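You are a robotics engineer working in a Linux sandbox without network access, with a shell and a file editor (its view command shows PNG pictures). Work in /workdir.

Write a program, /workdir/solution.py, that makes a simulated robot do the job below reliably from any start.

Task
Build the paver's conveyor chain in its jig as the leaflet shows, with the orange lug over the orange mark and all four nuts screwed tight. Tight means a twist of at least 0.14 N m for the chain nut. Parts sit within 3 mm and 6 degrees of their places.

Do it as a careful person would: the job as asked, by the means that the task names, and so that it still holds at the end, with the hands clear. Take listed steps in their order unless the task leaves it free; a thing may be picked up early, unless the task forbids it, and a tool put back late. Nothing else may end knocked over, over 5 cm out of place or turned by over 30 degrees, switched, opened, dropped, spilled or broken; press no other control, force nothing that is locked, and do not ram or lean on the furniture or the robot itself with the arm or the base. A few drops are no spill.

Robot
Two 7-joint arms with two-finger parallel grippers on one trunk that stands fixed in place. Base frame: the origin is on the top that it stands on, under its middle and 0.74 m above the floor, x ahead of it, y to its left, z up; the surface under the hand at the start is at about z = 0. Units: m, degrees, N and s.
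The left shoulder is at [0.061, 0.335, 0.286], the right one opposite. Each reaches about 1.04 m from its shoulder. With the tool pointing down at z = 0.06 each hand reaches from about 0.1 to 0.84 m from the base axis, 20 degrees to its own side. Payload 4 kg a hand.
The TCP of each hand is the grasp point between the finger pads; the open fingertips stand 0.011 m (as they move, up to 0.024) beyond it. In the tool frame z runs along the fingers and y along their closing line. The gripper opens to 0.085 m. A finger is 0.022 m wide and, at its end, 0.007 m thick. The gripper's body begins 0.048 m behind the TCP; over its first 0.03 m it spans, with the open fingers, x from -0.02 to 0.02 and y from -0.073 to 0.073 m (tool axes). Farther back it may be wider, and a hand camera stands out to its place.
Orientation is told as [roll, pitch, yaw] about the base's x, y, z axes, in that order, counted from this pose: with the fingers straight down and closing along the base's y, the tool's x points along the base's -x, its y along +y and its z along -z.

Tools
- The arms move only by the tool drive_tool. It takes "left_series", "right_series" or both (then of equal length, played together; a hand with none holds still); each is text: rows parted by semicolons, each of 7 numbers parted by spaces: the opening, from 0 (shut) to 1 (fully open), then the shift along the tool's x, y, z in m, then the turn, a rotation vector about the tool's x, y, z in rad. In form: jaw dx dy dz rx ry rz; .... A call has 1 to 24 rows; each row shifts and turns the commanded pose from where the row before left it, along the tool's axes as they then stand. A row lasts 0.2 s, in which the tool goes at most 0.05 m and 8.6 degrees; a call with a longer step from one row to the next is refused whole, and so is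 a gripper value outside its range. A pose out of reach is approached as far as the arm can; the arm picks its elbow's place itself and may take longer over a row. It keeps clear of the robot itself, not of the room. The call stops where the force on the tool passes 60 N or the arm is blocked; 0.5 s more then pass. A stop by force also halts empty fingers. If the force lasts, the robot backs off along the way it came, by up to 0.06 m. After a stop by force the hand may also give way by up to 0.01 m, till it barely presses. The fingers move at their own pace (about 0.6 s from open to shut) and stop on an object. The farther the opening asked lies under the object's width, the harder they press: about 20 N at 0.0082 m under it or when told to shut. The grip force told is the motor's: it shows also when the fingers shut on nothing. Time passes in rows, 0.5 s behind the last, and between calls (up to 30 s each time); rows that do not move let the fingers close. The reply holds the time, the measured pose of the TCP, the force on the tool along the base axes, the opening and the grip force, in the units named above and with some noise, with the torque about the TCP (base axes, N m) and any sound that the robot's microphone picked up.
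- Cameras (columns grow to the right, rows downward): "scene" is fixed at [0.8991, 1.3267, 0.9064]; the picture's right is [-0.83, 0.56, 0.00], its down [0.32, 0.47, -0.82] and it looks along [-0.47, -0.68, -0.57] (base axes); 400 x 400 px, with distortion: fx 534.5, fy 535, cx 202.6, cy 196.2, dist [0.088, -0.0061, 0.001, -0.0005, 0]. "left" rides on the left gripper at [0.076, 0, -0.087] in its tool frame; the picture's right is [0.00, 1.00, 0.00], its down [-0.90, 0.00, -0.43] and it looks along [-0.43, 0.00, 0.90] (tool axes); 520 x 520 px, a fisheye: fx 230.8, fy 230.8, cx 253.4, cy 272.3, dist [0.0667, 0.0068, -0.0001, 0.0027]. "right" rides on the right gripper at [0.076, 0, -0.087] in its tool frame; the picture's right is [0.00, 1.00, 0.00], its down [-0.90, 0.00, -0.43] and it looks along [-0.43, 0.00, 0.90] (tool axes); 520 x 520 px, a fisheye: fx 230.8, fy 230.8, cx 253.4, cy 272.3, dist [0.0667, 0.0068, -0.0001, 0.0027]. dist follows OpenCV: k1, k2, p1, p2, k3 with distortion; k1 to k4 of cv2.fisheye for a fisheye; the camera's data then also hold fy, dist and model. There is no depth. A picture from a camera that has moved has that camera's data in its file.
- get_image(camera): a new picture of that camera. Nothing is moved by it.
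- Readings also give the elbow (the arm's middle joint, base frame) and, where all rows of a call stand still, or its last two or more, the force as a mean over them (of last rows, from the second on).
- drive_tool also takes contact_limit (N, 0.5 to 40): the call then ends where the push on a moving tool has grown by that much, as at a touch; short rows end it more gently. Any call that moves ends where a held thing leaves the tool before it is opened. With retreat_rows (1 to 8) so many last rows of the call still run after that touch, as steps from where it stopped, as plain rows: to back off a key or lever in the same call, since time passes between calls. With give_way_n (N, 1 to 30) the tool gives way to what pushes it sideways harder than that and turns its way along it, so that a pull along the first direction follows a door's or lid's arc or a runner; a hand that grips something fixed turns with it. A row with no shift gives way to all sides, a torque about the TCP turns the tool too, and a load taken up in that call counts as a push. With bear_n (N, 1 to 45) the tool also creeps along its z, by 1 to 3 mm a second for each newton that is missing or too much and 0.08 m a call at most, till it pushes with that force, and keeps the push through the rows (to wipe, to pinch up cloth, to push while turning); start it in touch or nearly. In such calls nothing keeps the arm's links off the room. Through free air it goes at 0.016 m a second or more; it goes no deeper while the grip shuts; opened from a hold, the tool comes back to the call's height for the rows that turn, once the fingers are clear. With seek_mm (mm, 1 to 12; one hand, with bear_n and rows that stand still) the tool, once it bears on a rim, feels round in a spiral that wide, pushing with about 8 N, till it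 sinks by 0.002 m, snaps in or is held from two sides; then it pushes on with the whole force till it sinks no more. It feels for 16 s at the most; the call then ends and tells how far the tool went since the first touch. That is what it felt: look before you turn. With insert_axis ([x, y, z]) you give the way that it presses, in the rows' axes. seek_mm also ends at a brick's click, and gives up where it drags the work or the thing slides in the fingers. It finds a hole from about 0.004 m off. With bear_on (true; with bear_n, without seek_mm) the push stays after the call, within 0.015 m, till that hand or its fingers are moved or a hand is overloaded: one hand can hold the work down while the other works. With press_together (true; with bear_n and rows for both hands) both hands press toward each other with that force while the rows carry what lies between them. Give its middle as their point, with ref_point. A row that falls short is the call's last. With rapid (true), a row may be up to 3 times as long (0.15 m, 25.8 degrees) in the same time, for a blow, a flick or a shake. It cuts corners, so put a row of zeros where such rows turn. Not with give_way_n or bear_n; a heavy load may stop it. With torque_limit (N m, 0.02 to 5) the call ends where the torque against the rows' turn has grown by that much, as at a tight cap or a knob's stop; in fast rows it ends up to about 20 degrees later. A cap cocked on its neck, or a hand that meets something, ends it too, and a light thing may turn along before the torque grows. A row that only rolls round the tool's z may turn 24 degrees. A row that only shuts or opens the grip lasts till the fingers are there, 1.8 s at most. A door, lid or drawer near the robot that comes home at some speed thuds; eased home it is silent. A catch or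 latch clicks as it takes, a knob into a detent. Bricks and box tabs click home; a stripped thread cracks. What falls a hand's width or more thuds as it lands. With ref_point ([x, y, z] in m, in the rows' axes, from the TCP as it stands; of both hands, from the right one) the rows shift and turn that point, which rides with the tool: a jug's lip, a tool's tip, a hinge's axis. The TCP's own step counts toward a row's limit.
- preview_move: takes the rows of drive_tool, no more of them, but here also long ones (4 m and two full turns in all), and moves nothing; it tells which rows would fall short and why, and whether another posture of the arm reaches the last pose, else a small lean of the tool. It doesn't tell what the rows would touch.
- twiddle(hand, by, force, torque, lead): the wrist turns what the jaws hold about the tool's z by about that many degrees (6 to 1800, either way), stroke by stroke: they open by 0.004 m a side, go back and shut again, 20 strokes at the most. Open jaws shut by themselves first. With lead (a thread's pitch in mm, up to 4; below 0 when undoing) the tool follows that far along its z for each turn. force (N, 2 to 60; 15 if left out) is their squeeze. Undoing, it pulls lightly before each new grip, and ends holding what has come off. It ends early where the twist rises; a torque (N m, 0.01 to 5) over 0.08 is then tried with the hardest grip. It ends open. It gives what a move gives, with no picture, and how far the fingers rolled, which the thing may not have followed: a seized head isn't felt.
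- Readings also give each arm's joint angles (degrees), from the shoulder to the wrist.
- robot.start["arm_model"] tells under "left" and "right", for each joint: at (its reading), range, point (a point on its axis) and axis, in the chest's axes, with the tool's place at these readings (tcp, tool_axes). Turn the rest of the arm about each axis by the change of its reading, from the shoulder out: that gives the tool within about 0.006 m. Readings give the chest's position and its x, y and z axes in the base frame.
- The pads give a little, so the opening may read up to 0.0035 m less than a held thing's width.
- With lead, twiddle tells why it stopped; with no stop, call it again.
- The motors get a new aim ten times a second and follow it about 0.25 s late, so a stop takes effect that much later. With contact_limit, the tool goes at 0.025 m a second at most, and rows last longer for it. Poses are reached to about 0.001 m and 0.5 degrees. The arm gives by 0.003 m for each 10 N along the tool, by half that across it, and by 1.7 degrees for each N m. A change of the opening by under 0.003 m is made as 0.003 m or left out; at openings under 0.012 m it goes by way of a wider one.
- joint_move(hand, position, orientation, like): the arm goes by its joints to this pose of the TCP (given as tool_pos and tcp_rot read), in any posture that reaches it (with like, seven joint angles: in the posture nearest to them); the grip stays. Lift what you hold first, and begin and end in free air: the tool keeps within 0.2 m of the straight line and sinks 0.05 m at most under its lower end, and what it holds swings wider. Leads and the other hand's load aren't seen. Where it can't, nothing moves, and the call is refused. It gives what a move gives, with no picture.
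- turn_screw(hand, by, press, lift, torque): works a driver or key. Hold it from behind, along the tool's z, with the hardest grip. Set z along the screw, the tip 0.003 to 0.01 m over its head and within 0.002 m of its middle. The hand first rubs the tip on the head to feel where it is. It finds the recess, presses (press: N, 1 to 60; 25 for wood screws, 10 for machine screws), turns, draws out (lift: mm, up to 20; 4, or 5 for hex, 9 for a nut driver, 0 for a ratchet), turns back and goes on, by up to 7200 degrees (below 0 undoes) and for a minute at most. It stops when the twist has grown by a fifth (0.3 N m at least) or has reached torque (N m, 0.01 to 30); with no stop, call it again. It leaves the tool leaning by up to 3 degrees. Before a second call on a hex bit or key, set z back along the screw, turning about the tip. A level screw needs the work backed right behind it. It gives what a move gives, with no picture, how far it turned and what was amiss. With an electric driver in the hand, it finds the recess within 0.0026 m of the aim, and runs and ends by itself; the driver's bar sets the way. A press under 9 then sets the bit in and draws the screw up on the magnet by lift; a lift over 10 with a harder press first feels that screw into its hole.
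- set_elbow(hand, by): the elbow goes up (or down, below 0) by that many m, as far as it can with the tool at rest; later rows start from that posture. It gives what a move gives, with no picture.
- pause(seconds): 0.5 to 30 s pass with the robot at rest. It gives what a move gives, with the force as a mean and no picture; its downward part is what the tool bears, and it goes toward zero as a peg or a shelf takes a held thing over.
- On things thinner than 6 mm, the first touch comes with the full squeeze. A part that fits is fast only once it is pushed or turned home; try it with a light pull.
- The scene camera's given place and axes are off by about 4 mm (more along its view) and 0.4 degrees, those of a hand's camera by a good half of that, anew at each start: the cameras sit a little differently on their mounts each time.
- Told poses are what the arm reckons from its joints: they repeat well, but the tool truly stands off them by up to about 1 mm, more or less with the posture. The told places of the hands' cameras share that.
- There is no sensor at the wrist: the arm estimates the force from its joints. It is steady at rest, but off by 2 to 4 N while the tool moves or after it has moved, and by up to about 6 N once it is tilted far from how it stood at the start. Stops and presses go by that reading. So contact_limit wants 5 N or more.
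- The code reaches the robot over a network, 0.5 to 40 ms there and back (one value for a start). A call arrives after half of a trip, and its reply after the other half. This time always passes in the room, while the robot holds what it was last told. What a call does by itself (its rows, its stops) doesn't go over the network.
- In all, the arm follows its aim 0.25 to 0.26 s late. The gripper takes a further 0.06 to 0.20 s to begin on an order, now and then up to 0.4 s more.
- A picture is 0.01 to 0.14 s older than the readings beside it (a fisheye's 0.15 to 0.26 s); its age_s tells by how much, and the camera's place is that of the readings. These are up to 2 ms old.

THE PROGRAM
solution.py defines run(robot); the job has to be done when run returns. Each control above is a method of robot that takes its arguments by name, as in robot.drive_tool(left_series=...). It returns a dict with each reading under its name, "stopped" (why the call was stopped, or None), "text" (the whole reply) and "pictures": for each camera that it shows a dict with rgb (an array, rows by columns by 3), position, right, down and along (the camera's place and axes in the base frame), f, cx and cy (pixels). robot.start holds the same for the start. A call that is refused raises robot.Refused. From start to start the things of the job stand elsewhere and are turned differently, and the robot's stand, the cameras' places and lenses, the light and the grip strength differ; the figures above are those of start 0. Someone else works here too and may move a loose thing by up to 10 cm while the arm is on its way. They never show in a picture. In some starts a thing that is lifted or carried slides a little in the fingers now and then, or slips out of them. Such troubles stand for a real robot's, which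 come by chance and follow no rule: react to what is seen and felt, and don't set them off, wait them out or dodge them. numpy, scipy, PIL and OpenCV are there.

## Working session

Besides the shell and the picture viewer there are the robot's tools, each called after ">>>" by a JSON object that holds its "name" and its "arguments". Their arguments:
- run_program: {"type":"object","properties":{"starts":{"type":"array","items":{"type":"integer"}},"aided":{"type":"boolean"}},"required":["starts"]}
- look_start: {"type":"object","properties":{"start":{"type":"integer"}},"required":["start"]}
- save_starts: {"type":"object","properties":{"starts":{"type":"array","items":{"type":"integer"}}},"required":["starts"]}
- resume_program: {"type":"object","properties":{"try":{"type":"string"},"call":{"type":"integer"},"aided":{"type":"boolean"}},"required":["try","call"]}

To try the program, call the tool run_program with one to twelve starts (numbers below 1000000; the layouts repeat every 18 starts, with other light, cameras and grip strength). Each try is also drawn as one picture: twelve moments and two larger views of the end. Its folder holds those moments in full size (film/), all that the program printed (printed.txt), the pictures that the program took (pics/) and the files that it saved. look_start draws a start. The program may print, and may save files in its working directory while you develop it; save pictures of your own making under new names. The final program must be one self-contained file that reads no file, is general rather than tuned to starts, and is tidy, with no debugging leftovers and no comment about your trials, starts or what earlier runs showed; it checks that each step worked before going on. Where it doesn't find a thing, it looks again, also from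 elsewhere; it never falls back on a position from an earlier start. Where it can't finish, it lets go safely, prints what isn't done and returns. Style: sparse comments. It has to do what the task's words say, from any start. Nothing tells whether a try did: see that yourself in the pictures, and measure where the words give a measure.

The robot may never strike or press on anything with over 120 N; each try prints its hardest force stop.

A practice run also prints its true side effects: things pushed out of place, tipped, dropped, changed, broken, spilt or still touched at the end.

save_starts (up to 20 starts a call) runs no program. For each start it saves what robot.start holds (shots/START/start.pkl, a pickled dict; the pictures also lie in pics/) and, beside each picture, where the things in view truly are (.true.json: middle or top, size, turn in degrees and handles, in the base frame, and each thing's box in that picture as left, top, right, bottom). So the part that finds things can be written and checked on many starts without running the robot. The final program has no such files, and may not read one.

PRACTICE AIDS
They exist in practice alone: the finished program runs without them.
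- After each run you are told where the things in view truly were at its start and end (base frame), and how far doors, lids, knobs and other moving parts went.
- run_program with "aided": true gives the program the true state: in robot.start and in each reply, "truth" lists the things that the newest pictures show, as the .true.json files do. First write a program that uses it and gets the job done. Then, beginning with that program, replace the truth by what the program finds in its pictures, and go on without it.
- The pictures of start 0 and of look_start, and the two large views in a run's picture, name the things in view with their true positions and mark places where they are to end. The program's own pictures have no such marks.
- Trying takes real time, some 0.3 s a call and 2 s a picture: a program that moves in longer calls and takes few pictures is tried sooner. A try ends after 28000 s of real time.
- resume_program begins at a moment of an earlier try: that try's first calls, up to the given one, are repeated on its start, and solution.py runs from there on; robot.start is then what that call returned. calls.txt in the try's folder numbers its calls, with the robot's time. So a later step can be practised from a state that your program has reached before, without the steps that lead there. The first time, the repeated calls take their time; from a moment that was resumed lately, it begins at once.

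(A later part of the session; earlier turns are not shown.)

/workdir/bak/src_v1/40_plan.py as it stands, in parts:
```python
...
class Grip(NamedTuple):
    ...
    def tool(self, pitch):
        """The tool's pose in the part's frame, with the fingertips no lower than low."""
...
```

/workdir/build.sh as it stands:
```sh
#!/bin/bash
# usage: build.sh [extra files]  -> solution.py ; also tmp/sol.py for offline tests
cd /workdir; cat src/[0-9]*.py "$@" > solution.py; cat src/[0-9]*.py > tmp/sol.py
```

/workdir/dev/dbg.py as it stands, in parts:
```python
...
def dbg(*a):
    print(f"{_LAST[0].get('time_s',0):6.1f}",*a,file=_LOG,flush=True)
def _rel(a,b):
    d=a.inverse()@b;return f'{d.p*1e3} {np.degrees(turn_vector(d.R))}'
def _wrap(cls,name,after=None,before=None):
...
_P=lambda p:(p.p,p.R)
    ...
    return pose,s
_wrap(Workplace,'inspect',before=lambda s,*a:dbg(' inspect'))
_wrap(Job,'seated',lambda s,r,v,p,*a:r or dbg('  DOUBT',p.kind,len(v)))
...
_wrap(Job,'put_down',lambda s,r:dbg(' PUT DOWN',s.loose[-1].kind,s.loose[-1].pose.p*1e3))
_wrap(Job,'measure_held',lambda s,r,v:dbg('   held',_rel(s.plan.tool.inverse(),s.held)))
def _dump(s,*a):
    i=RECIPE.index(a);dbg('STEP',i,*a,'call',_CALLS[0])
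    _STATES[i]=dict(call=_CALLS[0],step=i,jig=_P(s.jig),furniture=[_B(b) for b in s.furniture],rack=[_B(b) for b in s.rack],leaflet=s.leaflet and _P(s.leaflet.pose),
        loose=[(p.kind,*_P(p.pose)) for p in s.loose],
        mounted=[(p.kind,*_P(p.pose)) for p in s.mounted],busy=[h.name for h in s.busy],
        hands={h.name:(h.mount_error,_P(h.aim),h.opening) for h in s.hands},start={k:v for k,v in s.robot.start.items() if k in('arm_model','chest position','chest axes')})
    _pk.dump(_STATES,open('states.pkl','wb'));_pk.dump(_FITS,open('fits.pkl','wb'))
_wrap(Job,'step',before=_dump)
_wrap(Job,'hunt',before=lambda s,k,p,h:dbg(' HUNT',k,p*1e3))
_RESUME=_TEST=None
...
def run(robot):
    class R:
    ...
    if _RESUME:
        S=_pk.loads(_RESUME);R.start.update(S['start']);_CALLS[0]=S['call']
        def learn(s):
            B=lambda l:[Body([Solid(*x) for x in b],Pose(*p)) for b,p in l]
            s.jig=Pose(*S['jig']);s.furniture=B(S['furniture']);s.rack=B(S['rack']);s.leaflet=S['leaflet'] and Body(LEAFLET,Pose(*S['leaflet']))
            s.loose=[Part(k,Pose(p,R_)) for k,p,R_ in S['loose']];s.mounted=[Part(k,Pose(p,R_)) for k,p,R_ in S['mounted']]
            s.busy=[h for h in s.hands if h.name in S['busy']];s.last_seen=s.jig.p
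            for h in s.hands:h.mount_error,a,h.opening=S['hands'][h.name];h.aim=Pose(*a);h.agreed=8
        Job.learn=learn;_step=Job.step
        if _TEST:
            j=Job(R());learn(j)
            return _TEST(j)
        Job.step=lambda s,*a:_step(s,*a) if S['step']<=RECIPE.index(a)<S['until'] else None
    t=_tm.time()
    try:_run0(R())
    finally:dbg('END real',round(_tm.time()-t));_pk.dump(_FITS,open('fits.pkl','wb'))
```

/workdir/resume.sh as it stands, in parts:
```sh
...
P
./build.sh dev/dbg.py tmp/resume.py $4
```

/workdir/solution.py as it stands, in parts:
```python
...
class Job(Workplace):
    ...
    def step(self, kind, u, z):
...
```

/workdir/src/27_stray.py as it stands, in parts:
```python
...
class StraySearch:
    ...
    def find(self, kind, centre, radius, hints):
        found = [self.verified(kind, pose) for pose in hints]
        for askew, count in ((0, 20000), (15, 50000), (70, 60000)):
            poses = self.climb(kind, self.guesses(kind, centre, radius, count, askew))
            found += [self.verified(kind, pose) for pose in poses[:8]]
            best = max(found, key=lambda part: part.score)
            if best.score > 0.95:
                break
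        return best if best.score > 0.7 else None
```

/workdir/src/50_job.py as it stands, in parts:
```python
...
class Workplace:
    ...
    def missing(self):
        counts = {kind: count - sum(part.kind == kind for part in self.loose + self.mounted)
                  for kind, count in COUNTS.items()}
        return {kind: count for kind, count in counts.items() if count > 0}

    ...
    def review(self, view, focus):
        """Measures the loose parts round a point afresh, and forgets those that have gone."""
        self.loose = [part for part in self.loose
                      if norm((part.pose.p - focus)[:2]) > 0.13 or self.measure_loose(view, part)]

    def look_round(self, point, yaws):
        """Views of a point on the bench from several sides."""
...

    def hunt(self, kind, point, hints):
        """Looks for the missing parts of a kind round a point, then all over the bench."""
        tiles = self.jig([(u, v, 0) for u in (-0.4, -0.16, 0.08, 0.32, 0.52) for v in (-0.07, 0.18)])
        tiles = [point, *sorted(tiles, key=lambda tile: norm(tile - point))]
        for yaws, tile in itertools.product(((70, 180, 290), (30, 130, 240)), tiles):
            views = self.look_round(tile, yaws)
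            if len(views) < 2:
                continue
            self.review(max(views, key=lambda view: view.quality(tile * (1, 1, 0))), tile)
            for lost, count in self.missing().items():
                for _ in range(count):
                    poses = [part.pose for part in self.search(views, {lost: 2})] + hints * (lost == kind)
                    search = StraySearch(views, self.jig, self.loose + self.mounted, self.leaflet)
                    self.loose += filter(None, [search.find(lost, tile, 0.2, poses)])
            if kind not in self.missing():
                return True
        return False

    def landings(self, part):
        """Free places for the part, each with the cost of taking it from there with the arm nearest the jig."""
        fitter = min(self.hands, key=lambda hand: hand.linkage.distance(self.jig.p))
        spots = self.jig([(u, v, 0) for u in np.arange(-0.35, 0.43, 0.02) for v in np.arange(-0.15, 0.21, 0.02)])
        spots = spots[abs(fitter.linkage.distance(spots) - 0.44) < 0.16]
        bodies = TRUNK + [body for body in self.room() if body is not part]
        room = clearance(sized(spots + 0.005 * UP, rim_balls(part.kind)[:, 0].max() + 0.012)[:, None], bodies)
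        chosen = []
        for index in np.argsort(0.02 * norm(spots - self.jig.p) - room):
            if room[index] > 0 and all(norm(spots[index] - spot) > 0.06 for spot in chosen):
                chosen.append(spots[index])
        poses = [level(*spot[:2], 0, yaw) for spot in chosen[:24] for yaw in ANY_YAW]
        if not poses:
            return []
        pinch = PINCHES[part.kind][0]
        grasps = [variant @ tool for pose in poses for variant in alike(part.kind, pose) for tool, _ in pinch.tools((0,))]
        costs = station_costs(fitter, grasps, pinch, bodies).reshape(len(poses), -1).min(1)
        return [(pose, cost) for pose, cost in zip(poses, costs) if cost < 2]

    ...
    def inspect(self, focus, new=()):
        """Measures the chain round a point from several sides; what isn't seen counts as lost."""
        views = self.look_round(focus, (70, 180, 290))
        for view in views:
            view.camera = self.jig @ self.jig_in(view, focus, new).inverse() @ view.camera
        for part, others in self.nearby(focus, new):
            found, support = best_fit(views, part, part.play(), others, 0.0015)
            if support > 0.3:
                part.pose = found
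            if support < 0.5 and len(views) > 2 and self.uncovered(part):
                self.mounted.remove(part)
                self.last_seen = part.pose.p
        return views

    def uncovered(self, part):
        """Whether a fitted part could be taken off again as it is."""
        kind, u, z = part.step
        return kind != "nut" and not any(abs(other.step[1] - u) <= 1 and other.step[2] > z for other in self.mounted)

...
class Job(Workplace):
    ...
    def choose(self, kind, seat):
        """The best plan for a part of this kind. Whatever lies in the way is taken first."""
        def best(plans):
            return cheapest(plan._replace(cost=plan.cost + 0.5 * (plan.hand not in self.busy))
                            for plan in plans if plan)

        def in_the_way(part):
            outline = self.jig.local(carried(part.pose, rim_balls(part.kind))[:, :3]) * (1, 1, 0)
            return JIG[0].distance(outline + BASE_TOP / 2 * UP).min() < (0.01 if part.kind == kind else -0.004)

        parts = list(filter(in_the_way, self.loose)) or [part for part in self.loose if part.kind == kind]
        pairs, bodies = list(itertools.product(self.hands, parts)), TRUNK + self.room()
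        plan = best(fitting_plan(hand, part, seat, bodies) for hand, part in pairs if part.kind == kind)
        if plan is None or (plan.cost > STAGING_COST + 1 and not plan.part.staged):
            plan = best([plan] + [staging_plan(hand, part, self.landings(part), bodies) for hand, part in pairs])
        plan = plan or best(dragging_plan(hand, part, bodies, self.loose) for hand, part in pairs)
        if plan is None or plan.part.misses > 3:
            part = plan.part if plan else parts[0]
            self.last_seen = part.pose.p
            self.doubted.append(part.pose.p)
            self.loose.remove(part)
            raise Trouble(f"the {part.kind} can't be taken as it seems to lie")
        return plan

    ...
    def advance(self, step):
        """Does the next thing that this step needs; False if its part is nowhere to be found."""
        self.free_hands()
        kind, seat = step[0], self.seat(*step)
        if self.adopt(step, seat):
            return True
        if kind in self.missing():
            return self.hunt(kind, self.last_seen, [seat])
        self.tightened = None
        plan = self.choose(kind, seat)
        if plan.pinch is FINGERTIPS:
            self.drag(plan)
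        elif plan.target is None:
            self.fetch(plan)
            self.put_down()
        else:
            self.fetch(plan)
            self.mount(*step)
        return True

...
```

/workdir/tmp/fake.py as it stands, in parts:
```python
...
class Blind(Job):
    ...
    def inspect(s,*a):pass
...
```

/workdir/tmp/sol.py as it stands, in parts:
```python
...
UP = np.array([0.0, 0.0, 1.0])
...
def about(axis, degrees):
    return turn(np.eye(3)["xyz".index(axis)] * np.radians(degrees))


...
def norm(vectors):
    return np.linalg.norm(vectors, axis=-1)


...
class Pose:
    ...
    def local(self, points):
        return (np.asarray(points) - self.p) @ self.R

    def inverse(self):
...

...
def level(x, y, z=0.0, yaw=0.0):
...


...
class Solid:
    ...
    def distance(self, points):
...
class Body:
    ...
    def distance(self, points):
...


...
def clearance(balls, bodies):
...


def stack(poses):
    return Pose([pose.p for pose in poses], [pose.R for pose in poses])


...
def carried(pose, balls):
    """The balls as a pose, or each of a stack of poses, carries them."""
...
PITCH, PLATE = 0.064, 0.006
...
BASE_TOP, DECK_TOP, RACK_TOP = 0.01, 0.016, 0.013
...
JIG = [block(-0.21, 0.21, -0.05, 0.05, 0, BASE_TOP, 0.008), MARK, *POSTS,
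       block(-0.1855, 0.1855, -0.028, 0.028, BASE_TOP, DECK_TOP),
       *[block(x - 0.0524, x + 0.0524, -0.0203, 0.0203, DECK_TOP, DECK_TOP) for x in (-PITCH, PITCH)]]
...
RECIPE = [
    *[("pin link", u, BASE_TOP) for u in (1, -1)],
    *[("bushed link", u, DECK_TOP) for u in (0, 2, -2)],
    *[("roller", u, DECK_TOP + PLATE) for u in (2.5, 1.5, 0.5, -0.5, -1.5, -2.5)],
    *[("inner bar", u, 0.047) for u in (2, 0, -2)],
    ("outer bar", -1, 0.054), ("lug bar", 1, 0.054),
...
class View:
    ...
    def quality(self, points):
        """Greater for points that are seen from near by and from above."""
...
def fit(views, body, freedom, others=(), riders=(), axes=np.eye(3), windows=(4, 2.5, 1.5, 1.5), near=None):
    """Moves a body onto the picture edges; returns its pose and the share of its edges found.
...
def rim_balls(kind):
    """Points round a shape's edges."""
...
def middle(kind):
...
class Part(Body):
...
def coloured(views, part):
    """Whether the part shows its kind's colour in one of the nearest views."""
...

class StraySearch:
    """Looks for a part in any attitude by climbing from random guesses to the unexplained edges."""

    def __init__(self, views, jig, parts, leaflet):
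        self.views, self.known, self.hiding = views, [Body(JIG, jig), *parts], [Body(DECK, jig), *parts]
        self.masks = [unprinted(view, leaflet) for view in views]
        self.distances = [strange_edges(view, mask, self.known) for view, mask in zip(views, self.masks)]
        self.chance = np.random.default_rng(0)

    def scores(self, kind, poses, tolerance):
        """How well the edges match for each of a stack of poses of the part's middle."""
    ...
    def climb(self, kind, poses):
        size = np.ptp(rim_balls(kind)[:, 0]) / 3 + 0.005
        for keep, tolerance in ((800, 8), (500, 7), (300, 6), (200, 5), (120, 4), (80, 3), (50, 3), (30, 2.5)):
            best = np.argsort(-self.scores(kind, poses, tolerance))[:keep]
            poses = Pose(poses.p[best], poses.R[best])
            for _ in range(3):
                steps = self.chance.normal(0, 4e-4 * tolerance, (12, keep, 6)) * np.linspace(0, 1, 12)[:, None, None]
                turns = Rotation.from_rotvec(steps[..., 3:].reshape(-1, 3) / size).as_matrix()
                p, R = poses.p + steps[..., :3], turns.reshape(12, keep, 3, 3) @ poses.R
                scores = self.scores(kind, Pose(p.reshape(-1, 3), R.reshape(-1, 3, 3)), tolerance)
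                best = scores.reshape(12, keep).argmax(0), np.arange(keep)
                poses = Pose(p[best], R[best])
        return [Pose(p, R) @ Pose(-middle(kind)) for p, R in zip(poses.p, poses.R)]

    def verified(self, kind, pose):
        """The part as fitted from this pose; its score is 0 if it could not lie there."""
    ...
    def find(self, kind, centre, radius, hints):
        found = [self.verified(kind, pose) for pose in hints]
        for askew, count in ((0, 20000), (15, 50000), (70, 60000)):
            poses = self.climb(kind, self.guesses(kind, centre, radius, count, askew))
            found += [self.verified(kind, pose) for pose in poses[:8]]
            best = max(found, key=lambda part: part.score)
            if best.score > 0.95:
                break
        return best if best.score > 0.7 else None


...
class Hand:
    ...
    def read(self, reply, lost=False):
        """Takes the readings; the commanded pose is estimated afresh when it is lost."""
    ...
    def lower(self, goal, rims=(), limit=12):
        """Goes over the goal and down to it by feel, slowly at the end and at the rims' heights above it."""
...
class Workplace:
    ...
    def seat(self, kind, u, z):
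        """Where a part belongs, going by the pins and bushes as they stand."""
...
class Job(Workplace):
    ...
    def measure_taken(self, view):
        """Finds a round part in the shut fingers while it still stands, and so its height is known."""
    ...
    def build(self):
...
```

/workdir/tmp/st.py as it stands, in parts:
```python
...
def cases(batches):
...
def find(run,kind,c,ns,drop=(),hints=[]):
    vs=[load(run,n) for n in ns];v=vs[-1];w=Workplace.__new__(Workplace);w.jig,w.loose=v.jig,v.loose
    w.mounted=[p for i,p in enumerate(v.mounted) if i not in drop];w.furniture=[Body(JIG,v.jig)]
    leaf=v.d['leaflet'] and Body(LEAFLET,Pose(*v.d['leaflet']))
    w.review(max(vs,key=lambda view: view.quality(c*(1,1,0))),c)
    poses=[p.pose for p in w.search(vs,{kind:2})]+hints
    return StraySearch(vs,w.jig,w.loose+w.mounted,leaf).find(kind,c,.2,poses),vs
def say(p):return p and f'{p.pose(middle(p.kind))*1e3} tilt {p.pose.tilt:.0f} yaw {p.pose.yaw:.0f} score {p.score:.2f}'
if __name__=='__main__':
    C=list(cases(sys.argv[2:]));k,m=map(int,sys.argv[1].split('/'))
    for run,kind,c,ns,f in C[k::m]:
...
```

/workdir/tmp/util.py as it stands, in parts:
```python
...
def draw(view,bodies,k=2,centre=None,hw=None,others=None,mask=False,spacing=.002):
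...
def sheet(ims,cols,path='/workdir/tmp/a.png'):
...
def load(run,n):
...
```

View /workdir/tmp/a.png

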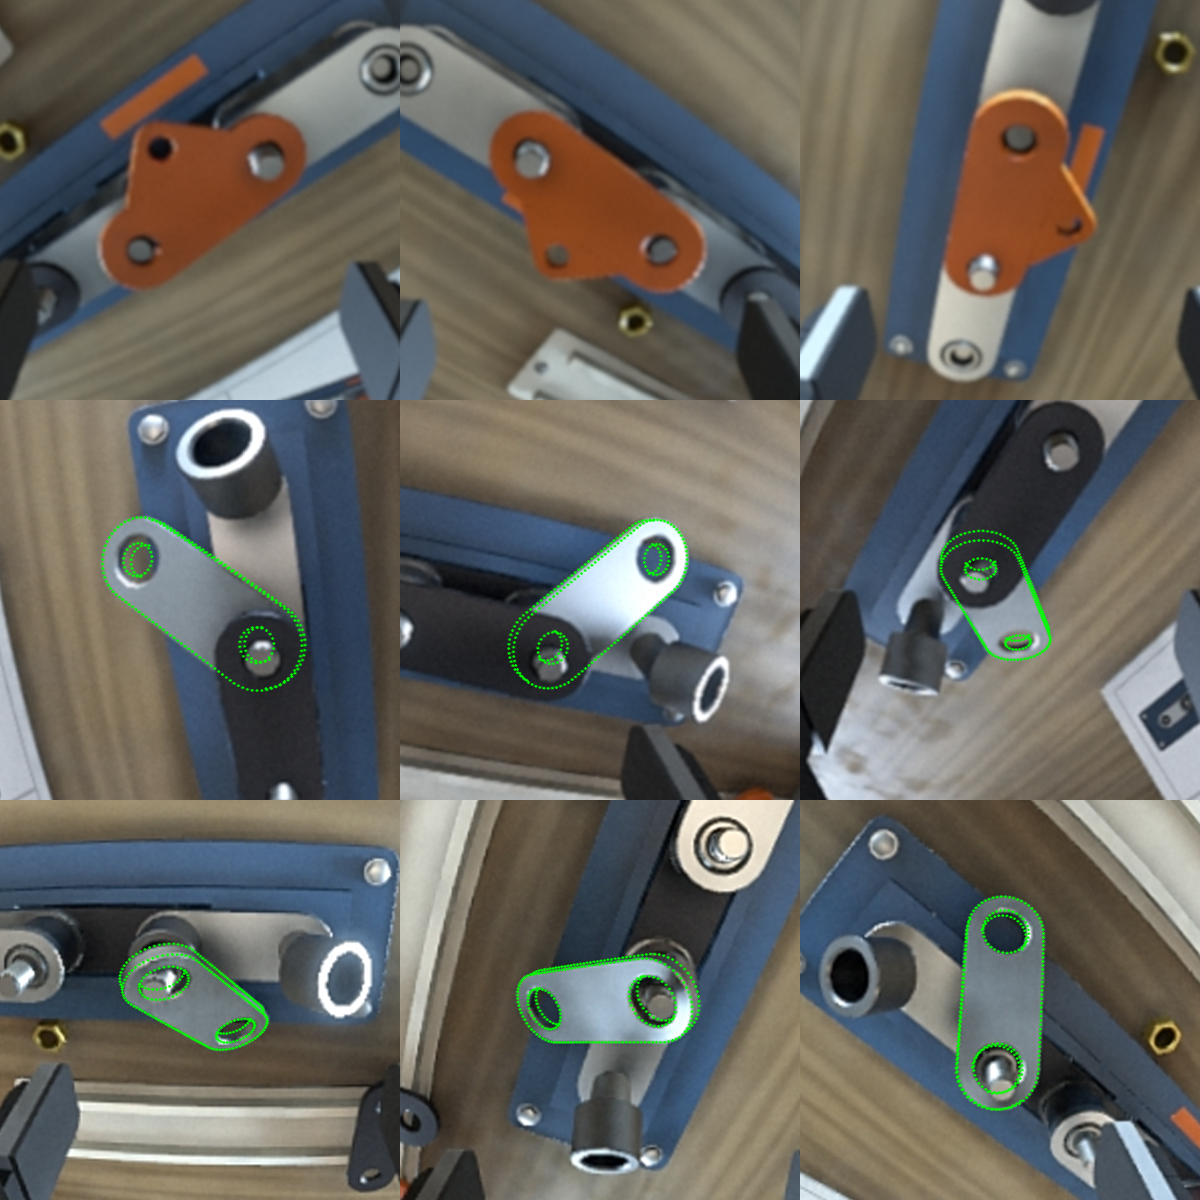

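```bash
cd /workdir/tmp; cat > s4.py <<'P'
from st import *
for run,kind,c,ns,f in cases(['016_start45']):
    if kind=='lug bar':
        v0=StraySearch.verified
        def ver(s,k,pose):
            p=v0(s,k,pose);pp,sup=fit(s.views,Part(k,pose),(0.005, 0.005, 0.005, 0.1, 0.1, 0.1), s.hiding)
            print(say(p),'sup %.2f'%sup,'gap',clearance(carried(pp,rim_balls(k)),s.known)*1e3,'chamfer',s.scores(k,stack([pp@Pose(middle(k))]),2.5),coloured(s.views,p));return p
        StraySearch.verified=ver
        p,vs=find(run,kind,c,ns)
        print([t for t in vs[0].d['truth'] if 'lug' in t['name']], vs[0].jig.yaw)
        w=vs[-1];s=StraySearch(vs,w.jig,w.loose+w.mounted,None)
        for t in (-12,-6,6,12):
            ver(s,kind,w.jig@level(PITCH,0,.064)@Pose(R=about('y',t)))
P
python s4.py | cut -c1-200
```

```text
[236.85 297.76  16.  ] tilt 0 yaw 46 score 0.00 sup 0.27 gap 30.0 chamfer [0.23] False
[237.38 300.32  10.54] tilt 6 yaw 46 score 0.00 sup 0.28 gap 30.0 chamfer [0.23] False
[239.38 308.92  -7.45] tilt 20 yaw 142 score 0.00 sup 0.31 gap 24.23385065879097 chamfer [0.22] False
[237.18 301.54   3.  ] tilt 0 yaw 24 score 0.00 sup 0.26 gap 29.01717287809214 chamfer [0.24] False
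[236.25 297.12  16.  ] tilt 0 yaw 46 score 0.00 sup 0.30 gap 30.0 chamfer [0.24] False
[237.75 300.74   8.9 ] tilt 5 yaw 45 score 0.00 sup 0.31 gap 30.0 chamfer [0.23] False
[242.83 293.79   3.  ] tilt 0 yaw -113 score 0.00 sup 0.26 gap 26.682997202302612 chamfer [0.25] False
[242.8  296.17   3.  ] tilt 0 yaw -109 score 0.00 sup 0.28 gap 28.94660419368226 chamfer [0.22] False
[209.84 298.78   6.69] tilt 52 yaw -145 score 0.00 sup 0.46 gap 30.0 chamfer [0.51] False
[224.71 310.18  16.27] tilt 54 yaw -115 score 0.00 sup 0.48 gap 30.0 chamfer [0.49] False
[224.05 312.06  13.69] tilt 53 yaw -115 score 0.00 sup 0.44 gap 30.0 chamfer [0.48] False
[227.29 313.6   15.43] tilt 54 yaw -112 score 0.00 sup 0.43 gap 30.0 chamfer [0.43] False
[211.57 299.68   8.33] tilt 52 yaw -133 score 0.00 sup 0.52 gap 30.0 chamfer [0.49] False
[217.52 307.98   4.73] tilt 55 yaw -123 score 0.00 sup 0.41 gap 30.0 chamfer [0.47] False
[234.09 310.23  25.74] tilt 53 yaw -81 score 0.00 sup 0.48 gap 30.0 chamfer [0.47] False
[215.   304.72   8.87] tilt 58 yaw -162 score 0.00 sup 0.41 gap 30.0 chamfer [0.41] False
[207.91 292.18  17.52] tilt 54 yaw -119 score 0.00 sup 0.52 gap 30.0 chamfer [0.54] False
[200.88 312.81  -7.38] tilt 50 yaw 46 score 0.00 sup 0.56 gap 30.0 chamfer [0.53] False
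[206.7  301.03   8.34] tilt 53 yaw 63 score 0.00 sup 0.48 gap 30.0 chamfer [0.5] False
[213.6  310.95   4.71] tilt 51 yaw -128 score 0.00 sup 0.49 gap 30.0 chamfer [0.5] False
[216.62 307.2    6.58] tilt 57 yaw -124 score 0.00 sup 0.48 gap 30.0 chamfer [0.5] False
[201.07 289.94   5.48] tilt 59 yaw 65 score 0.00 sup 0.45 gap 30.0 chamfer [0.49] False
[221.05 313.62   9.75] tilt 51 yaw -114 score 0.00 sup 0.42 gap 30.0 chamfer [0.48] False
[212.65 309.46   3.06] tilt 55 yaw 53 score 0.00 sup 0.44 gap 30.0 chamfer [0.53] False
[{'name': 'slat lug bar', 'centre': [0.388, 0.269, 0.067], 'size': [0.1, 0.058, 0.006], 'yaw': -135.0, 'tilt': 12, 'foot_top_z': [0.053, 0.081]}] 44.69788944049861
[387.22 267.82  65.92] tilt 5 yaw 44 score 0.67 sup 0.51 gap -0.14480278537456776 chamfer [0.33] True
[387.11 267.71  66.11] tilt 10 yaw 45 score 0.83 sup 0.63 gap 0.13908225760841075 chamfer [0.4] True
[387.48 268.07  65.87] tilt 12 yaw 45 score 0.88 sup 0.68 gap -0.613666775151042 chamfer [0.4] True
[387.53 268.14  65.81] tilt 12 yaw 44 score 0.88 sup 0.68 gap -0.7673132860555728 chamfer [0.4] True
```

```bash
cd /workdir && python - <<'P'
def sub(path, old, new):
    s=open(path).read()
    assert s.count(old)==1,(path,old[:60],s.count(old))
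    open(path,'w').write(s.replace(old,new))
S='src/27_stray.py'
sub(S,'''class StraySearch:''','''def spread_best(scores, places, count):
    """Which are the best so many, with no more than a quarter of them from one patch of the bench."""
    order = np.argsort(-scores)
    patches = np.round(places[order, :2] / 0.08) @ (1, 100)
    chosen = np.concatenate([order[patches == patch][:count // 4] for patch in np.unique(patches)])
    return chosen[np.argsort(-scores[chosen])[:count]]


class StraySearch:''')
sub(S,'''        for keep, tolerance in ((800, 8), (500, 7), (300, 6), (200, 5), (120, 4), (80, 3), (50, 3), (30, 2.5)):
            best = np.argsort(-self.scores(kind, poses, tolerance))[:keep]
            poses = Pose(poses.p[best], poses.R[best])
''','''        for count, tolerance in ((800, 8), (500, 7), (300, 6), (200, 5), (120, 4), (80, 3), (40, 3), (12, 2.5)):
            best = spread_best(self.scores(kind, poses, tolerance), poses.p, count)
            poses, keep = Pose(poses.p[best], poses.R[best]), len(best)
''')
sub(S,'''for pose in poses[:8]]''','''for pose in poses]''')
P
cat src/[0-9]*.py > tmp/sol.py; cd tmp; python s4.py | cut -c1-200 | grep -v False
```

```text
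[392.49 282.65  22.62] tilt 15 yaw 43 score 0.00 sup 0.31 gap -4.039401624287548 chamfer [0.14] True
[387.5  268.09  65.85] tilt 12 yaw 45 score 0.87 sup 0.68 gap -0.6327170277111299 chamfer [0.39] True
[387.44 268.04  65.9 ] tilt 12 yaw 45 score 0.87 sup 0.67 gap -0.5263646339766113 chamfer [0.39] True
[387.57 268.16  65.77] tilt 12 yaw 44 score 0.87 sup 0.68 gap -0.8038264642565912 chamfer [0.4] True
[387.67 268.27  65.71] tilt 12 yaw 44 score 0.87 sup 0.66 gap -1.0116246487044296 chamfer [0.41] True
[383.91 266.72  56.59] tilt 36 yaw 48 score 0.62 sup 0.47 gap -3.2751596940671663 chamfer [0.29] True
[{'name': 'slat lug bar', 'centre': [0.388, 0.269, 0.067], 'size': [0.1, 0.058, 0.006], 'yaw': -135.0, 'tilt': 12, 'foot_top_z': [0.053, 0.081]}] 44.69788944049861
[387.22 267.82  65.92] tilt 5 yaw 44 score 0.67 sup 0.51 gap -0.14480278537456776 chamfer [0.33] True
[387.11 267.71  66.11] tilt 10 yaw 45 score 0.83 sup 0.63 gap 0.13908225760841075 chamfer [0.4] True
[387.48 268.07  65.87] tilt 12 yaw 45 score 0.88 sup 0.68 gap -0.613666775151042 chamfer [0.4] True
[387.53 268.14  65.81] tilt 12 yaw 44 score 0.88 sup 0.68 gap -0.7673132860555728 chamfer [0.4] True
```

```bash
cd /workdir/tmp; export OMP_NUM_THREADS=1 OPENBLAS_NUM_THREADS=1; sed -i "s/C=list(cases(sys.argv\[2:\]))/C=[c for c in cases(sys.argv[2:]) if not (c[0]=='018_start58' and c[3][0]>280)]/" st.py; (python st.py 0/2 016 017 018 > st0.txt 2>&1 &  python st.py 1/2 016 017 018 > st1.txt 2>&1; wait); cat st0.txt st1.txt | grep -c same; cat st0.txt st1.txt | grep -v ^same | sort | cut -c1-170; cat st0.txt st1.txt | grep -o "score [0-9.]*" | sort | head -12 | tr '\n' ' '
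```

```text
101
DIFF tart47 nut 163 None -> [373.1  267.29  64.69] tilt 4 yaw 120 score 1.19 5s
DIFF tart58 outer bar 275 (array([305.45, 168.99,  57.03]), 7, 0.91) -> [284.55 112.99  43.63] tilt 17 yaw 93 score 0.74 10s
DIFF tart59 inner bar 76 None -> [281.   147.59  76.25] tilt 1 yaw -157 score 1.05 7s
DIFF tart59 inner bar 79 None -> [281.81 147.86  77.26] tilt 1 yaw 23 score 1.03 7s
DIFF tart59 inner bar 85 None -> [282.88 146.94  75.11] tilt 1 yaw -156 score 1.01 7s
DIFF tart59 inner bar 88 None -> [227.62 241.69  34.29] tilt 89 yaw 45 score 0.73 9s
DIFF tart59 inner bar 91 (array([ 182.42, -307.99,   37.35]), 57, 1.02) -> [ 190.15 -341.12   16.  ] tilt 0 yaw -141 score 0.76 8s
DIFF tart59 inner bar 97 (array([ 111.65, -471.06,   44.27]), 49, 0.88) -> None 8s
DIFF tart63 inner bar 153 (array([205.23, 289.77,  12.72]), 57, 0.85) -> [255.33 149.05  41.05] tilt 34 yaw 176 score 0.92 10s
DIFF tart63 inner bar 170 (array([160.92, 248.3 ,  11.54]), 57, 0.89) -> [255.7  153.09  40.  ] tilt 34 yaw -10 score 1.10 4s
score 0.73 score 0.74 score 0.76 score 0.86 score 0.87 score 0.88 score 0.89 score 0.90 score 0.92 score 0.92 score 0.93 score 0.97 
```

```bash
cd /workdir/tmp; cat > s5.py <<'P'
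from st import *
ims=[]
for run,n in (('018_start58',76),('018_start58',82),('018_start63',89),('018_start59',76)):
    v=load(run,n+2);k=10 if '59' not in run else 9;seat=v.mounted[k].pose
    p,vs=find(run,'roller',seat.p,[n,n+1,n+2],drop=(k,),hints=[seat]);print(say(p),'seat',seat.p*1e3)
    print('  hint alone',say(StraySearch(vs,v.jig,v.loose+v.mounted[:k]+v.mounted[k+1:],None).verified('roller',seat)))
    for v in vs: ims.append(draw(v,[p] if p else [],2,seat.p+.02*UP,60))
sheet(ims,6)
P
python s5.py
```

```text
[234.42  97.63  58.54] tilt 28 yaw 97 score 1.20 seat [238.12 103.16  22.12]
  hint alone [235.88 102.54  35.36] tilt 6 yaw 61 score 0.42
[234.41  97.35  58.1 ] tilt 28 yaw 95 score 1.23 seat [238.19 102.91  22.19]
  hint alone [236.09 102.1   35.6 ] tilt 4 yaw 60 score 0.42
[235.1   96.32  57.96] tilt 35 yaw -18 score 1.20 seat [238.45 103.87  22.74]
  hint alone [237.11 103.65  31.03] tilt 7 yaw 74 score 0.41
[168.56 214.2   19.13] tilt 61 yaw -140 score 0.74 seat [283.9  147.66  21.87]
  hint alone [285.3  147.75  34.08] tilt 2 yaw -149 score 0.49
```

View /workdir/tmp/a.png

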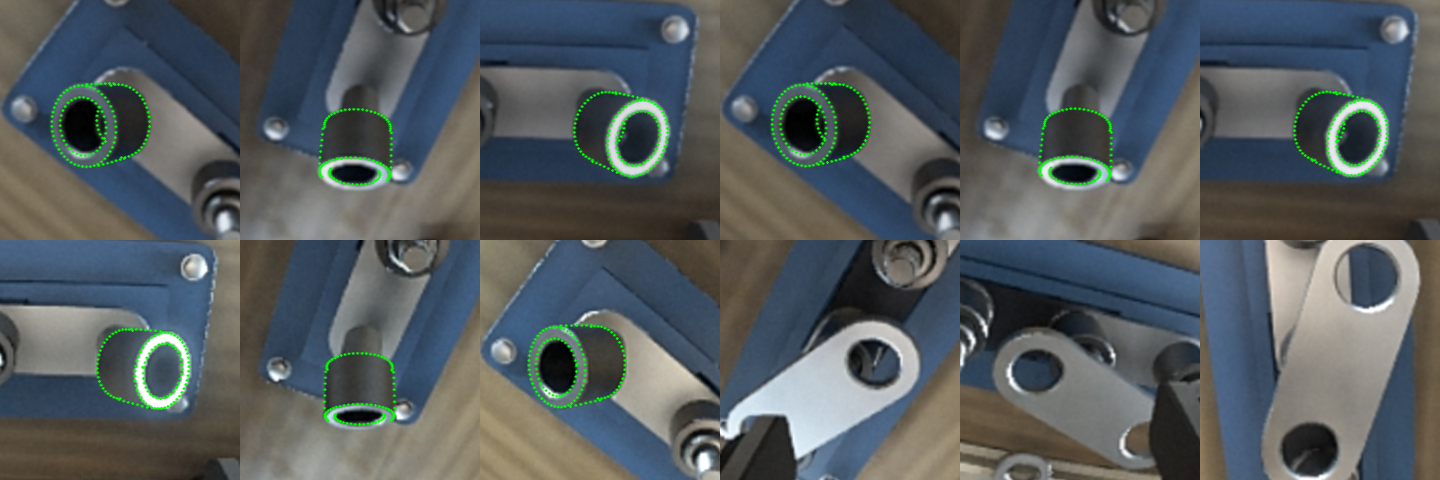

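```bash
cd /workdir && python - <<'P'
def sub(path, old, new):
    s=open(path).read()
    assert s.count(old)==1,(path,old[:60],s.count(old))
    open(path,'w').write(s.replace(old,new))
S='src/27_stray.py';J='src/50_job.py'
sub(S,'''            if best.score > 0.95:
                break
        return best if best.score > 0.7 else None''','''            if best.score > 0.95:
                break
        return best''')
s=open(J).read()
a=s.index('    def hunt(self');b=s.index('    def landings(self')
s=s[:a]+'''    def in_the_way(self, kind):
        """The loose parts that lie on the jig, and those of this kind that lie against it."""
        def gap(part):
            outline = self.jig.local(carried(part.pose, rim_balls(part.kind))[:, :3]) * (1, 1, 0)
            return JIG[0].distance(outline + BASE_TOP / 2 * UP).min()

        return [part for part in self.loose if gap(part) < (0.01 if part.kind == kind else -0.004)]

    def hunt(self, kind, seat):
        """Looks for the missing parts where one was last seen, then all over the bench."""
        tiles = self.jig([(u, v, 0) for u in (-0.4, -0.16, 0.08, 0.32, 0.52) for v in (-0.07, 0.18)])
        tiles, sides = sorted(tiles, key=lambda tile: norm(tile - self.last_seen)), ((70, 180, 290), (30, 130, 240))
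        for yaws, tile in [*itertools.product(sides, [self.last_seen]), *itertools.product(sides, tiles)]:
            views = self.look_round(tile, yaws)
            if len(views) < 2:
                continue
            self.review(max(views, key=lambda view: view.quality(tile * (1, 1, 0))), tile)
            for lost in [lost for lost, count in self.missing().items() for _ in range(count)]:
                hints = [part.pose for part in self.search(views, {lost: 2})] + [seat] * (lost == kind)
                search = StraySearch(views, self.jig, self.loose + self.mounted, self.leaflet)
                part = search.find(lost, tile, 0.2, hints)
                if part.score > 0.8 + 0.1 * sum(norm(part.pose.p - point) < 0.03 for point in self.doubted):
                    self.loose.append(part)
            if kind not in self.missing() or self.in_the_way(kind):
                return True
        return False

'''+s[b:]
a=s.index('        def in_the_way(part):');b=s.index('        pairs, bodies =')
s=s[:a]+'''        parts = self.in_the_way(kind) or [part for part in self.loose if part.kind == kind]
'''+s[b:]
open(J,'w').write(s)
sub(J,'''        if kind in self.missing():
            return self.hunt(kind, self.last_seen, [seat])''','''        if kind in self.missing() and not self.in_the_way(kind):
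            return self.hunt(kind, seat)''')
sub(J,'''            if support < 0.5 and len(views) > 2 and self.uncovered(part):''','''            if support < 0.5 and all_known and len(views) > 2 and self.uncovered(part):''')
sub(J,'''        views = self.look_round(focus, (70, 180, 290))
        for view in views:''','''        views, all_known = self.look_round(focus, (70, 180, 290)), not self.missing()
        for view in views:''')
# debug hooks
D='dev/dbg.py'
sub(D,'''def _dump(s,*a):
    i=RECIPE.index(a);dbg(''','''_CUR=[None]
def _dump(s,a):
    if _CUR[0]==a:return
    _CUR[0]=a
    i=RECIPE.index(a);dbg(''')
sub(D,"_wrap(Job,'step',before=_dump)","_wrap(Job,'advance',before=_dump)")
sub(D,"lambda s,k,p,h:dbg(' HUNT',k,p*1e3)","lambda s,k,h:dbg(' HUNT',k,s.last_seen*1e3)")
sub(D,"_wrap(Workplace,'inspect',before=lambda s,*a:dbg(' inspect'))","_wrap(Workplace,'inspect',lambda s,r,*a:dbg('  inspected; mounted',len(s.mounted)),lambda s,*a:dbg(' inspect'))")
sub(D,"_wrap(Job,'measure_held',","_wrap(Job,'measure_taken',lambda s,r,v:dbg('   taken',_rel(s.plan.tool.inverse(),s.held)))\n_wrap(Job,'measure_held',")
sub(D,"mounted=[(p.kind,*_P(p.pose)) for p in s.mounted],busy","mounted=[(p.kind,*_P(p.pose)) for p in s.mounted],steps=[p.step for p in s.mounted],busy")
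sub(D,"            s.busy=[h for h","            for p,st in zip(s.mounted,S.get('steps',RECIPE)):p.step=st\n            s.busy=[h for h")
sub(D,"Job.learn=learn;_step=Job.step","Job.learn=learn;_rem=Job.remaining")
sub(D,"        Job.step=lambda s,*a:_step(s,*a) if S['step']<=RECIPE.index(a)<S['until'] else None","        Job.remaining=lambda s:[a for a in _rem(s) if RECIPE.index(a)<S['until']]")
sub('tmp/st.py',"return StraySearch(vs,w.jig,w.loose+w.mounted,leaf).find(kind,c,.2,poses),vs","p=StraySearch(vs,w.jig,w.loose+w.mounted,leaf).find(kind,c,.2,poses)\n    return p if p.score>.8 else None,vs")
P
./build.sh dev/dbg.py; cat tmp/fake.py | head -60; grep -n "STEP 1[013] " runs/018_start58/dbg.txt runs/018_start63/dbg.txt runs/018_start59/dbg.txt
```

```text
from util import *
import sol,glob,os
class Fake:
    """Kinematics only: follows rows exactly."""
    class Refused(Exception):pass
    def __init__(s,start):
        s.start=start;s.hands={n:Hand(s,n) for n in('left','right')};s.t=0;s.grip={};s.previews=0
    def reply(s):
        r={'stopped':None,'text':''}
        for n,h in s.hands.items():
            r[n+'_tool_pos']=h.pose.p;r[n+'_tcp_rot']=Rotation.from_matrix(h.pose.R@TOOL_DOWN).as_euler('xyz',degrees=True)
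            r[n+'_grip_width']=h.width;r[n+'_elbow']=h.linkage.joints(h.pose)[0];r[n+'_joint angles']=[0]*6+[h.roll]
        return r
    def drive_tool(s,**k):
        for n,h in s.hands.items():
            if n+'_series' in k:
                for row in k[n+'_series'].split(';'):
                    v=np.array(row.split(),float);assert norm(v[1:4])<=.05 and norm(v[4:])<=np.radians(8.6),v
                    h.pose=h.pose.nudged(v[1:]);h.width=max(v[0]*.085,s.grip.get(n,0) if v[0]==0 else 0);s.t+=.2
                    h.roll+=wrap((h.linkage.polar(h.pose)[3]-180)*h.linkage.sense-h.roll);assert abs(h.roll)<185,h.roll
        s.t+=.5;return s.reply()
    def preview_move(s,**k):s.previews+=1;return s.reply()
    def set_elbow(s,**k):return s.reply()
    def twiddle(s,hand,by,**k):
        h=s.hands[hand];h.pose=h.pose.shifted(-.006*np.sign(by)*UP);r=s.reply();r["stopped"]="twist";r["fingers rolled"]=2146;return r
class Blind(Job):
    def look(s,hand):return None
    def review(s,*a):pass
    def track_chain(s,*a):pass
    def measure_held(s,view):s.plan.part.pose=s.plan.hand.pose@s.held
    def inspect(s,*a):pass
    def screw(s,hand,goal):hand.lower(goal);s.tightened=True;return True
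    def confirm(s,hand,part,u,z):s.loose.append(part)
    def fetch(s,plan):
        s.robot.grip[plan.hand.name]=plan.pinch.width
        s.log.append(f"{plan.part.kind[0]}{plan.hand.name[0].upper()}{'' if plan.target else 's'}{plan.cost:.1f}");super().fetch(plan)
    def hunt(s,*a):return False
    def park(s,hand):
        super().park(hand)
        if hand in s.busy:s.log.append('NOPARK')
def worlds():
    out={}
    for k,(jp,jy,lp,ly,parts) in pickle.load(open('/workdir/tmp/worlds.pkl','rb')).items():
        out[k]=(level(*jp,jy),Body(LEAFLET,level(*lp,ly)@Pose(R=about('x',30))),[(kd,level(*p,y)) for kd,p,y in parts])
    for d in sorted(glob.glob('/workdir/runs/012_*')):
        S=pickle.load(open(d+'/states.pkl','rb'))[0]
        out[int(d.split('start')[1])]=(Pose(*S['jig']),Body(LEAFLET,Pose(*S['fixed'][1][1])),[(kd,Pose(p,R)) for kd,p,R in S['loose']])
    return out
def make(k,w):
    st=pickle.load(open(f'/workdir/shots/{k%18}/start.pkl','rb'));j=Blind(Fake(st));j.log=[]
    j.jig,j.leaflet,parts=w;j.loose=[Part(kd,p) for kd,p in parts];j.last_seen=j.jig.p
    j.furniture=[Body(JIG,j.jig),Body([BACK_WALL],j.jig),j.leaflet]
    u,v,_=j.jig.local([p.pose.p for p in j.loose if p.pose.p[2]>.006]).T
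    j.rack=[Body([block(u.min()-.045,u.max()+.045,np.median(v)-.034,np.median(v)+.034,0,RACK_TOP)],j.jig)]
    return j
def one(a):
    k,w=a;j=make(k,w);t=time.time()
    n=[len(j.tour(h,[h.linkage.from_polar(*p) for p in SURVEY[h.name]])) for h in j.hands]
    try:
        for st in RECIPE:j.step(*st)
runs/018_start58/dbg.txt:488: 423.9 STEP 10 roller -2.5 0.022 call 311
runs/018_start58/dbg.txt:530: 448.5 STEP 11 inner bar 2 0.047 call 329
runs/018_start58/dbg.txt:631: 492.3 STEP 13 inner bar -2 0.047 call 363
runs/018_start63/dbg.txt:537: 502.0 STEP 10 roller -2.5 0.022 call 363
runs/018_start63/dbg.txt:579: 528.2 STEP 11 inner bar 2 0.047 call 381
runs/018_start63/dbg.txt:686: 571.4 STEP 13 inner bar -2 0.047 call 415
runs/018_start59/dbg.txt:486: 418.1 STEP 10 roller -2.5 0.022 call 310
runs/018_start59/dbg.txt:544: 470.1 STEP 11 inner bar 2 0.047 call 342
runs/018_start59/dbg.txt:705: 718.8 STEP 13 inner bar -2 0.047 call 491
```

```bash
cd /workdir/tmp; tail -n +58 fake.py; python - <<'P'
s=open('fake.py').read()
s=s.replace("for st in RECIPE:j.step(*st)","j.learn=lambda:None;j.build()")
s=s.replace("hand.lower(goal);s.tightened=True;return True","hand.lower(goal);return True")
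s=s.replace("    def inspect(s,*a):pass","    def inspect(s,*a):pass\n    def measure_taken(s,v):pass")
open('fake.py','w').write(s)
P
export OMP_NUM_THREADS=1; time python fake.py 2>&1 | cut -c1-220 | tail -30
```

```text
    n=[len(j.tour(h,[h.linkage.from_polar(*p) for p in SURVEY[h.name]])) for h in j.hands]
    try:
        for st in RECIPE:j.step(*st)
        j.finish()
    except Trouble as e:j.log.append(str(e))
    return f'{k} {n} real {time.time()-t:.0f} sim {j.robot.t:.0f} '+' '.join(j.log)
if __name__=='__main__':
    import multiprocessing as mp
    with mp.Pool(2) as P:
        for r in P.imap(one,[(k,w) for k,w in worlds().items() if len(sys.argv)<2 or str(k) in sys.argv]):print(r,flush=True)
1 [3, 7] real 7 sim 330 pL0.6 pL0.6 bL0.8 bL0.8 bL0.9 rL0.4 rL0.4 rL0.5 rL0.5 rL0.5 rL0.6 iL1.2 iL1.5 iR1.4 oR0.9 lRs5.1 lL1.0 nL0.9 nL0.9 nL0.9 nL1.2
13 [3, 7] real 13 sim 334 pL0.6 pL0.6 bL0.8 bL0.8 bL1.3 rL0.4 rL0.4 rL0.5 rL0.5 rL0.6 rL0.7 iL1.2 iL1.6 iR1.4 oR1.0 lRs5.1 lL0.9 nL1.5 nL0.9 nL0.9 nL0.9
4 [3, 7] real 6 sim 333 pL0.6 pL0.6 bL0.8 bL0.8 bL1.3 rL0.4 rL0.4 rL0.4 rL0.5 rL0.5 rL0.6 iL1.2 iL1.5 iR1.4 oR0.9 lRs5.0 lL0.9 nL0.9 nL0.9 nL0.9 nL0.9
0 [3, 7] real 12 sim 357 pL0.6 pL0.5 bL0.8 bL0.8 bL0.9 rL0.4 rL0.4 rL0.5 rL0.5 rL0.7 rR1.1 iL1.7 iL1.5 iR1.4 oR0.9 lRs5.1 lL1.0 nLs5.0 nL0.9 nL0.9 nL0.9 nLs4.4 nL0.9
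10 [3, 7] real 6 sim 340 pL0.6 pL0.6 bL0.8 bL0.8 bL1.0 rL0.4 rL0.4 rL0.5 rL0.5 rL0.5 rR1.4 iL1.9 iL1.5 iR1.4 oR0.9 lRs5.0 lL0.9 nL0.9 nL0.9 nL0.9 nL0.9
11 [3, 7] real 6 sim 329 pL0.6 pL0.9 bL0.8 bL0.9 bL1.3 rL0.4 rL0.4 rL0.5 rL0.5 rL0.5 rL0.5 iL1.2 iL1.5 iR1.4 oR0.9 lRs5.0 lL0.9 nL0.9 nL0.9 nL0.9 nL0.9
12 [3, 7] real 16 sim 345 pL0.6 pL0.6 bL0.8 bL0.8 bL1.3 rL0.4 rL0.4 rL0.4 rL0.5 rL0.5 rLs5.1 rL0.5 iL1.2 iL1.6 iR1.9 oR0.9 lRs5.1 lL0.9 nL0.9 nL0.9 nL0.9 nLs3.7 nL0.9
16 [3, 7] real 6 sim 330 pL0.6 pL0.7 bL0.8 bL0.8 bL1.1 rL0.4 rL0.4 rL0.4 rL0.5 rL0.5 rL0.8 iL1.2 iL1.4 iL1.4 oL1.3 lRs5.6 lL0.9 nL0.9 nL0.9 nL0.9 nL0.9
17 [3, 7] real 6 sim 345 pL0.6 pL0.6 bL0.8 bL1.3 bL1.8 rL0.4 rL0.4 rL0.5 rL0.5 rR1.2 rR1.7 iL1.7 iL1.5 iR1.4 oR1.0 lRs5.1 lL1.0 nL0.9 nL0.9 nL0.9 nL0.9
3 [3, 7] real 5 sim 328 pL0.6 pL0.6 bL0.8 bL0.9 bL1.4 rL0.5 rL0.4 rL0.4 rL0.5 rL0.7 rL1.3 iL1.3 iL1.3 iR1.6 oR1.1 lRs5.0 lL0.9 nL0.9 nL0.9 nL1.0 nL1.1
5 [3, 7] real 6 sim 340 pL0.6 pL0.8 bL0.8 bL0.8 bL0.8 rL0.4 rL0.4 rL0.5 rL0.5 rL0.7 rR1.6 iL1.8 iL1.6 iR1.4 oR1.0 lRs5.1 lL1.0 nL0.9 nL0.9 nL0.9 nL0.9
6 [3, 7] real 13 sim 349 pL0.6 pL0.6 bL0.8 bL0.8 bL1.2 rL0.4 rL0.4 rL0.5 rL0.5 rL0.5 rL0.7 iL1.2 iL1.3 iR1.4 oR0.9 lRs5.0 lL0.9 nL0.9 nL0.9 nL1.5 nLs4.9 nL0.9
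7 [3, 7] real 6 sim 338 pL0.6 pL0.6 bL0.8 bL0.8 bR1.8 rL1.2 rL0.4 rL0.4 rL0.5 rL0.5 rL0.7 iL1.2 iL1.5 iR1.4 oR0.9 lRs5.0 lL0.9 nL0.9 nL0.9 nL0.9 nL1.0
8 [3, 7] real 7 sim 343 pL0.6 pL0.6 bL0.9 bL0.9 bL1.1 rL0.4 rL0.4 rL0.4 rL0.5 rR1.5 rR1.6 iL1.7 iL2.0 iR1.9 oR0.9 lRs5.0 lL0.9 nL0.9 nL0.9 nL0.9 nL0.9
9 [3, 7] real 8 sim 348 pL0.6 pL0.6 bL0.8 bL0.9 bL1.1 rL0.4 rL0.4 rL0.5 rL0.5 rL0.5 rL0.9 iL1.5 iL1.6 iR1.4 oR0.9 lRs5.0 lL0.9 nLs6.0 nL0.9 nL0.9 nL0.9 nL0.9
18 [3, 7] real 11 sim 356 pL0.6 pL0.5 bL0.8 bL0.8 bL0.9 rL0.4 rL0.4 rL0.5 rL0.5 rL0.7 rR1.0 iL1.7 iL1.5 iR1.4 oR0.9 lRs5.1 lL0.9 nLs4.9 nL0.9 nL0.9 nL0.9 nLs4.3 nL0.9
20 [3, 7] real 8 sim 340 pL0.7 pL0.6 bL0.9 bL0.8 bL1.3 rL0.4 rL0.4 rL0.5 rL0.5 rL0.8 rL0.9 iL1.2 iL1.6 iR1.6 oR0.9 lRs5.1 lL0.9 nL0.9 nL0.9 nL0.9 nLs5.3 nL0.9
21 [3, 7] real 6 sim 328 pL0.6 pL0.6 bL0.8 bL0.9 bL1.4 rL0.4 rL0.4 rL0.4 rL0.5 rL0.7 rL1.2 iL1.3 iL1.3 iR1.6 oR1.0 lRs5.1 lL0.9 nL0.9 nL0.9 nL0.9 nL1.2
24 [3, 7] real 17 sim 354 pL0.6 pL0.6 bL0.8 bL0.8 bL1.2 rL0.4 rL0.4 rL0.4 rL0.5 rL0.5 rL0.7 iL1.2 iL1.3 iR1.4 oR1.0 lRs5.0 lL0.9 nL0.9 nL0.9 nL1.5 nLs4.9 nL0.9
25 [3, 7] real 6 sim 339 pL0.6 pL0.6 bL0.8 bL0.8 bR1.8 rL1.2 rL0.4 rL0.4 rL0.5 rL0.5 rL0.7 iL1.2 iL1.5 iR1.4 oR1.0 lRs5.1 lL1.0 nL0.9 nL0.9 nL0.9 nL0.9
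26 [3, 7] real 6 sim 341 pL0.6 pL0.6 bL0.9 bL0.9 bL1.1 rL0.4 rL0.4 rL0.5 rL0.6 rR1.5 rR1.6 iL1.7 iL2.0 iR1.9 oR0.9 lRs5.0 lL0.9 nL0.9 nL0.9 nL0.9 nL0.9
27 [3, 7] real 8 sim 350 pL0.6 pL0.6 bL0.8 bL0.9 bL1.1 rL0.4 rL0.4 rL0.4 rL0.5 rL0.5 rL0.9 iL1.6 iL1.7 iR1.4 oR0.9 lRs5.1 lL0.9 nLs5.9 nL0.9 nL0.9 nL0.9 nL0.9
28 [3, 7] real 6 sim 341 pL0.6 pL0.6 bL0.8 bL0.8 bL1.0 rL0.4 rL0.4 rL0.5 rL0.5 rL0.5 rR1.4 iL1.9 iL1.5 iR1.4 oR0.9 lRs5.0 lL0.9 nL0.9 nL0.9 nL0.9 nL0.9
29 [3, 7] real 6 sim 332 pL0.6 pL0.9 bL0.8 bL0.9 bL1.3 rL0.4 rL0.4 rL0.5 rL0.5 rL0.5 rL0.5 iL1.2 iL1.6 iR1.4 oR1.0 lRs5.0 lL0.9 nL0.9 nL0.9 nL0.9 nL0.9
32 [3, 7] real 8 sim 346 pL0.6 pL0.7 bL0.8 bL0.8 bLs4.9 bL0.8 rL0.4 rL0.4 rL0.4 rL0.5 rL0.5 rL0.8 iL1.2 iL1.6 iR1.4 oR1.0 lRs5.1 lL1.0 nL0.9 nL0.9 nL0.9 nL0.9
real	1m45.168s
user	3m24.752s
sys	0m0.837s
```

```bash
cd /workdir && ./build.sh dev/dbg.py && cp -r src bak/src_v5
```

```text
(no output)
```

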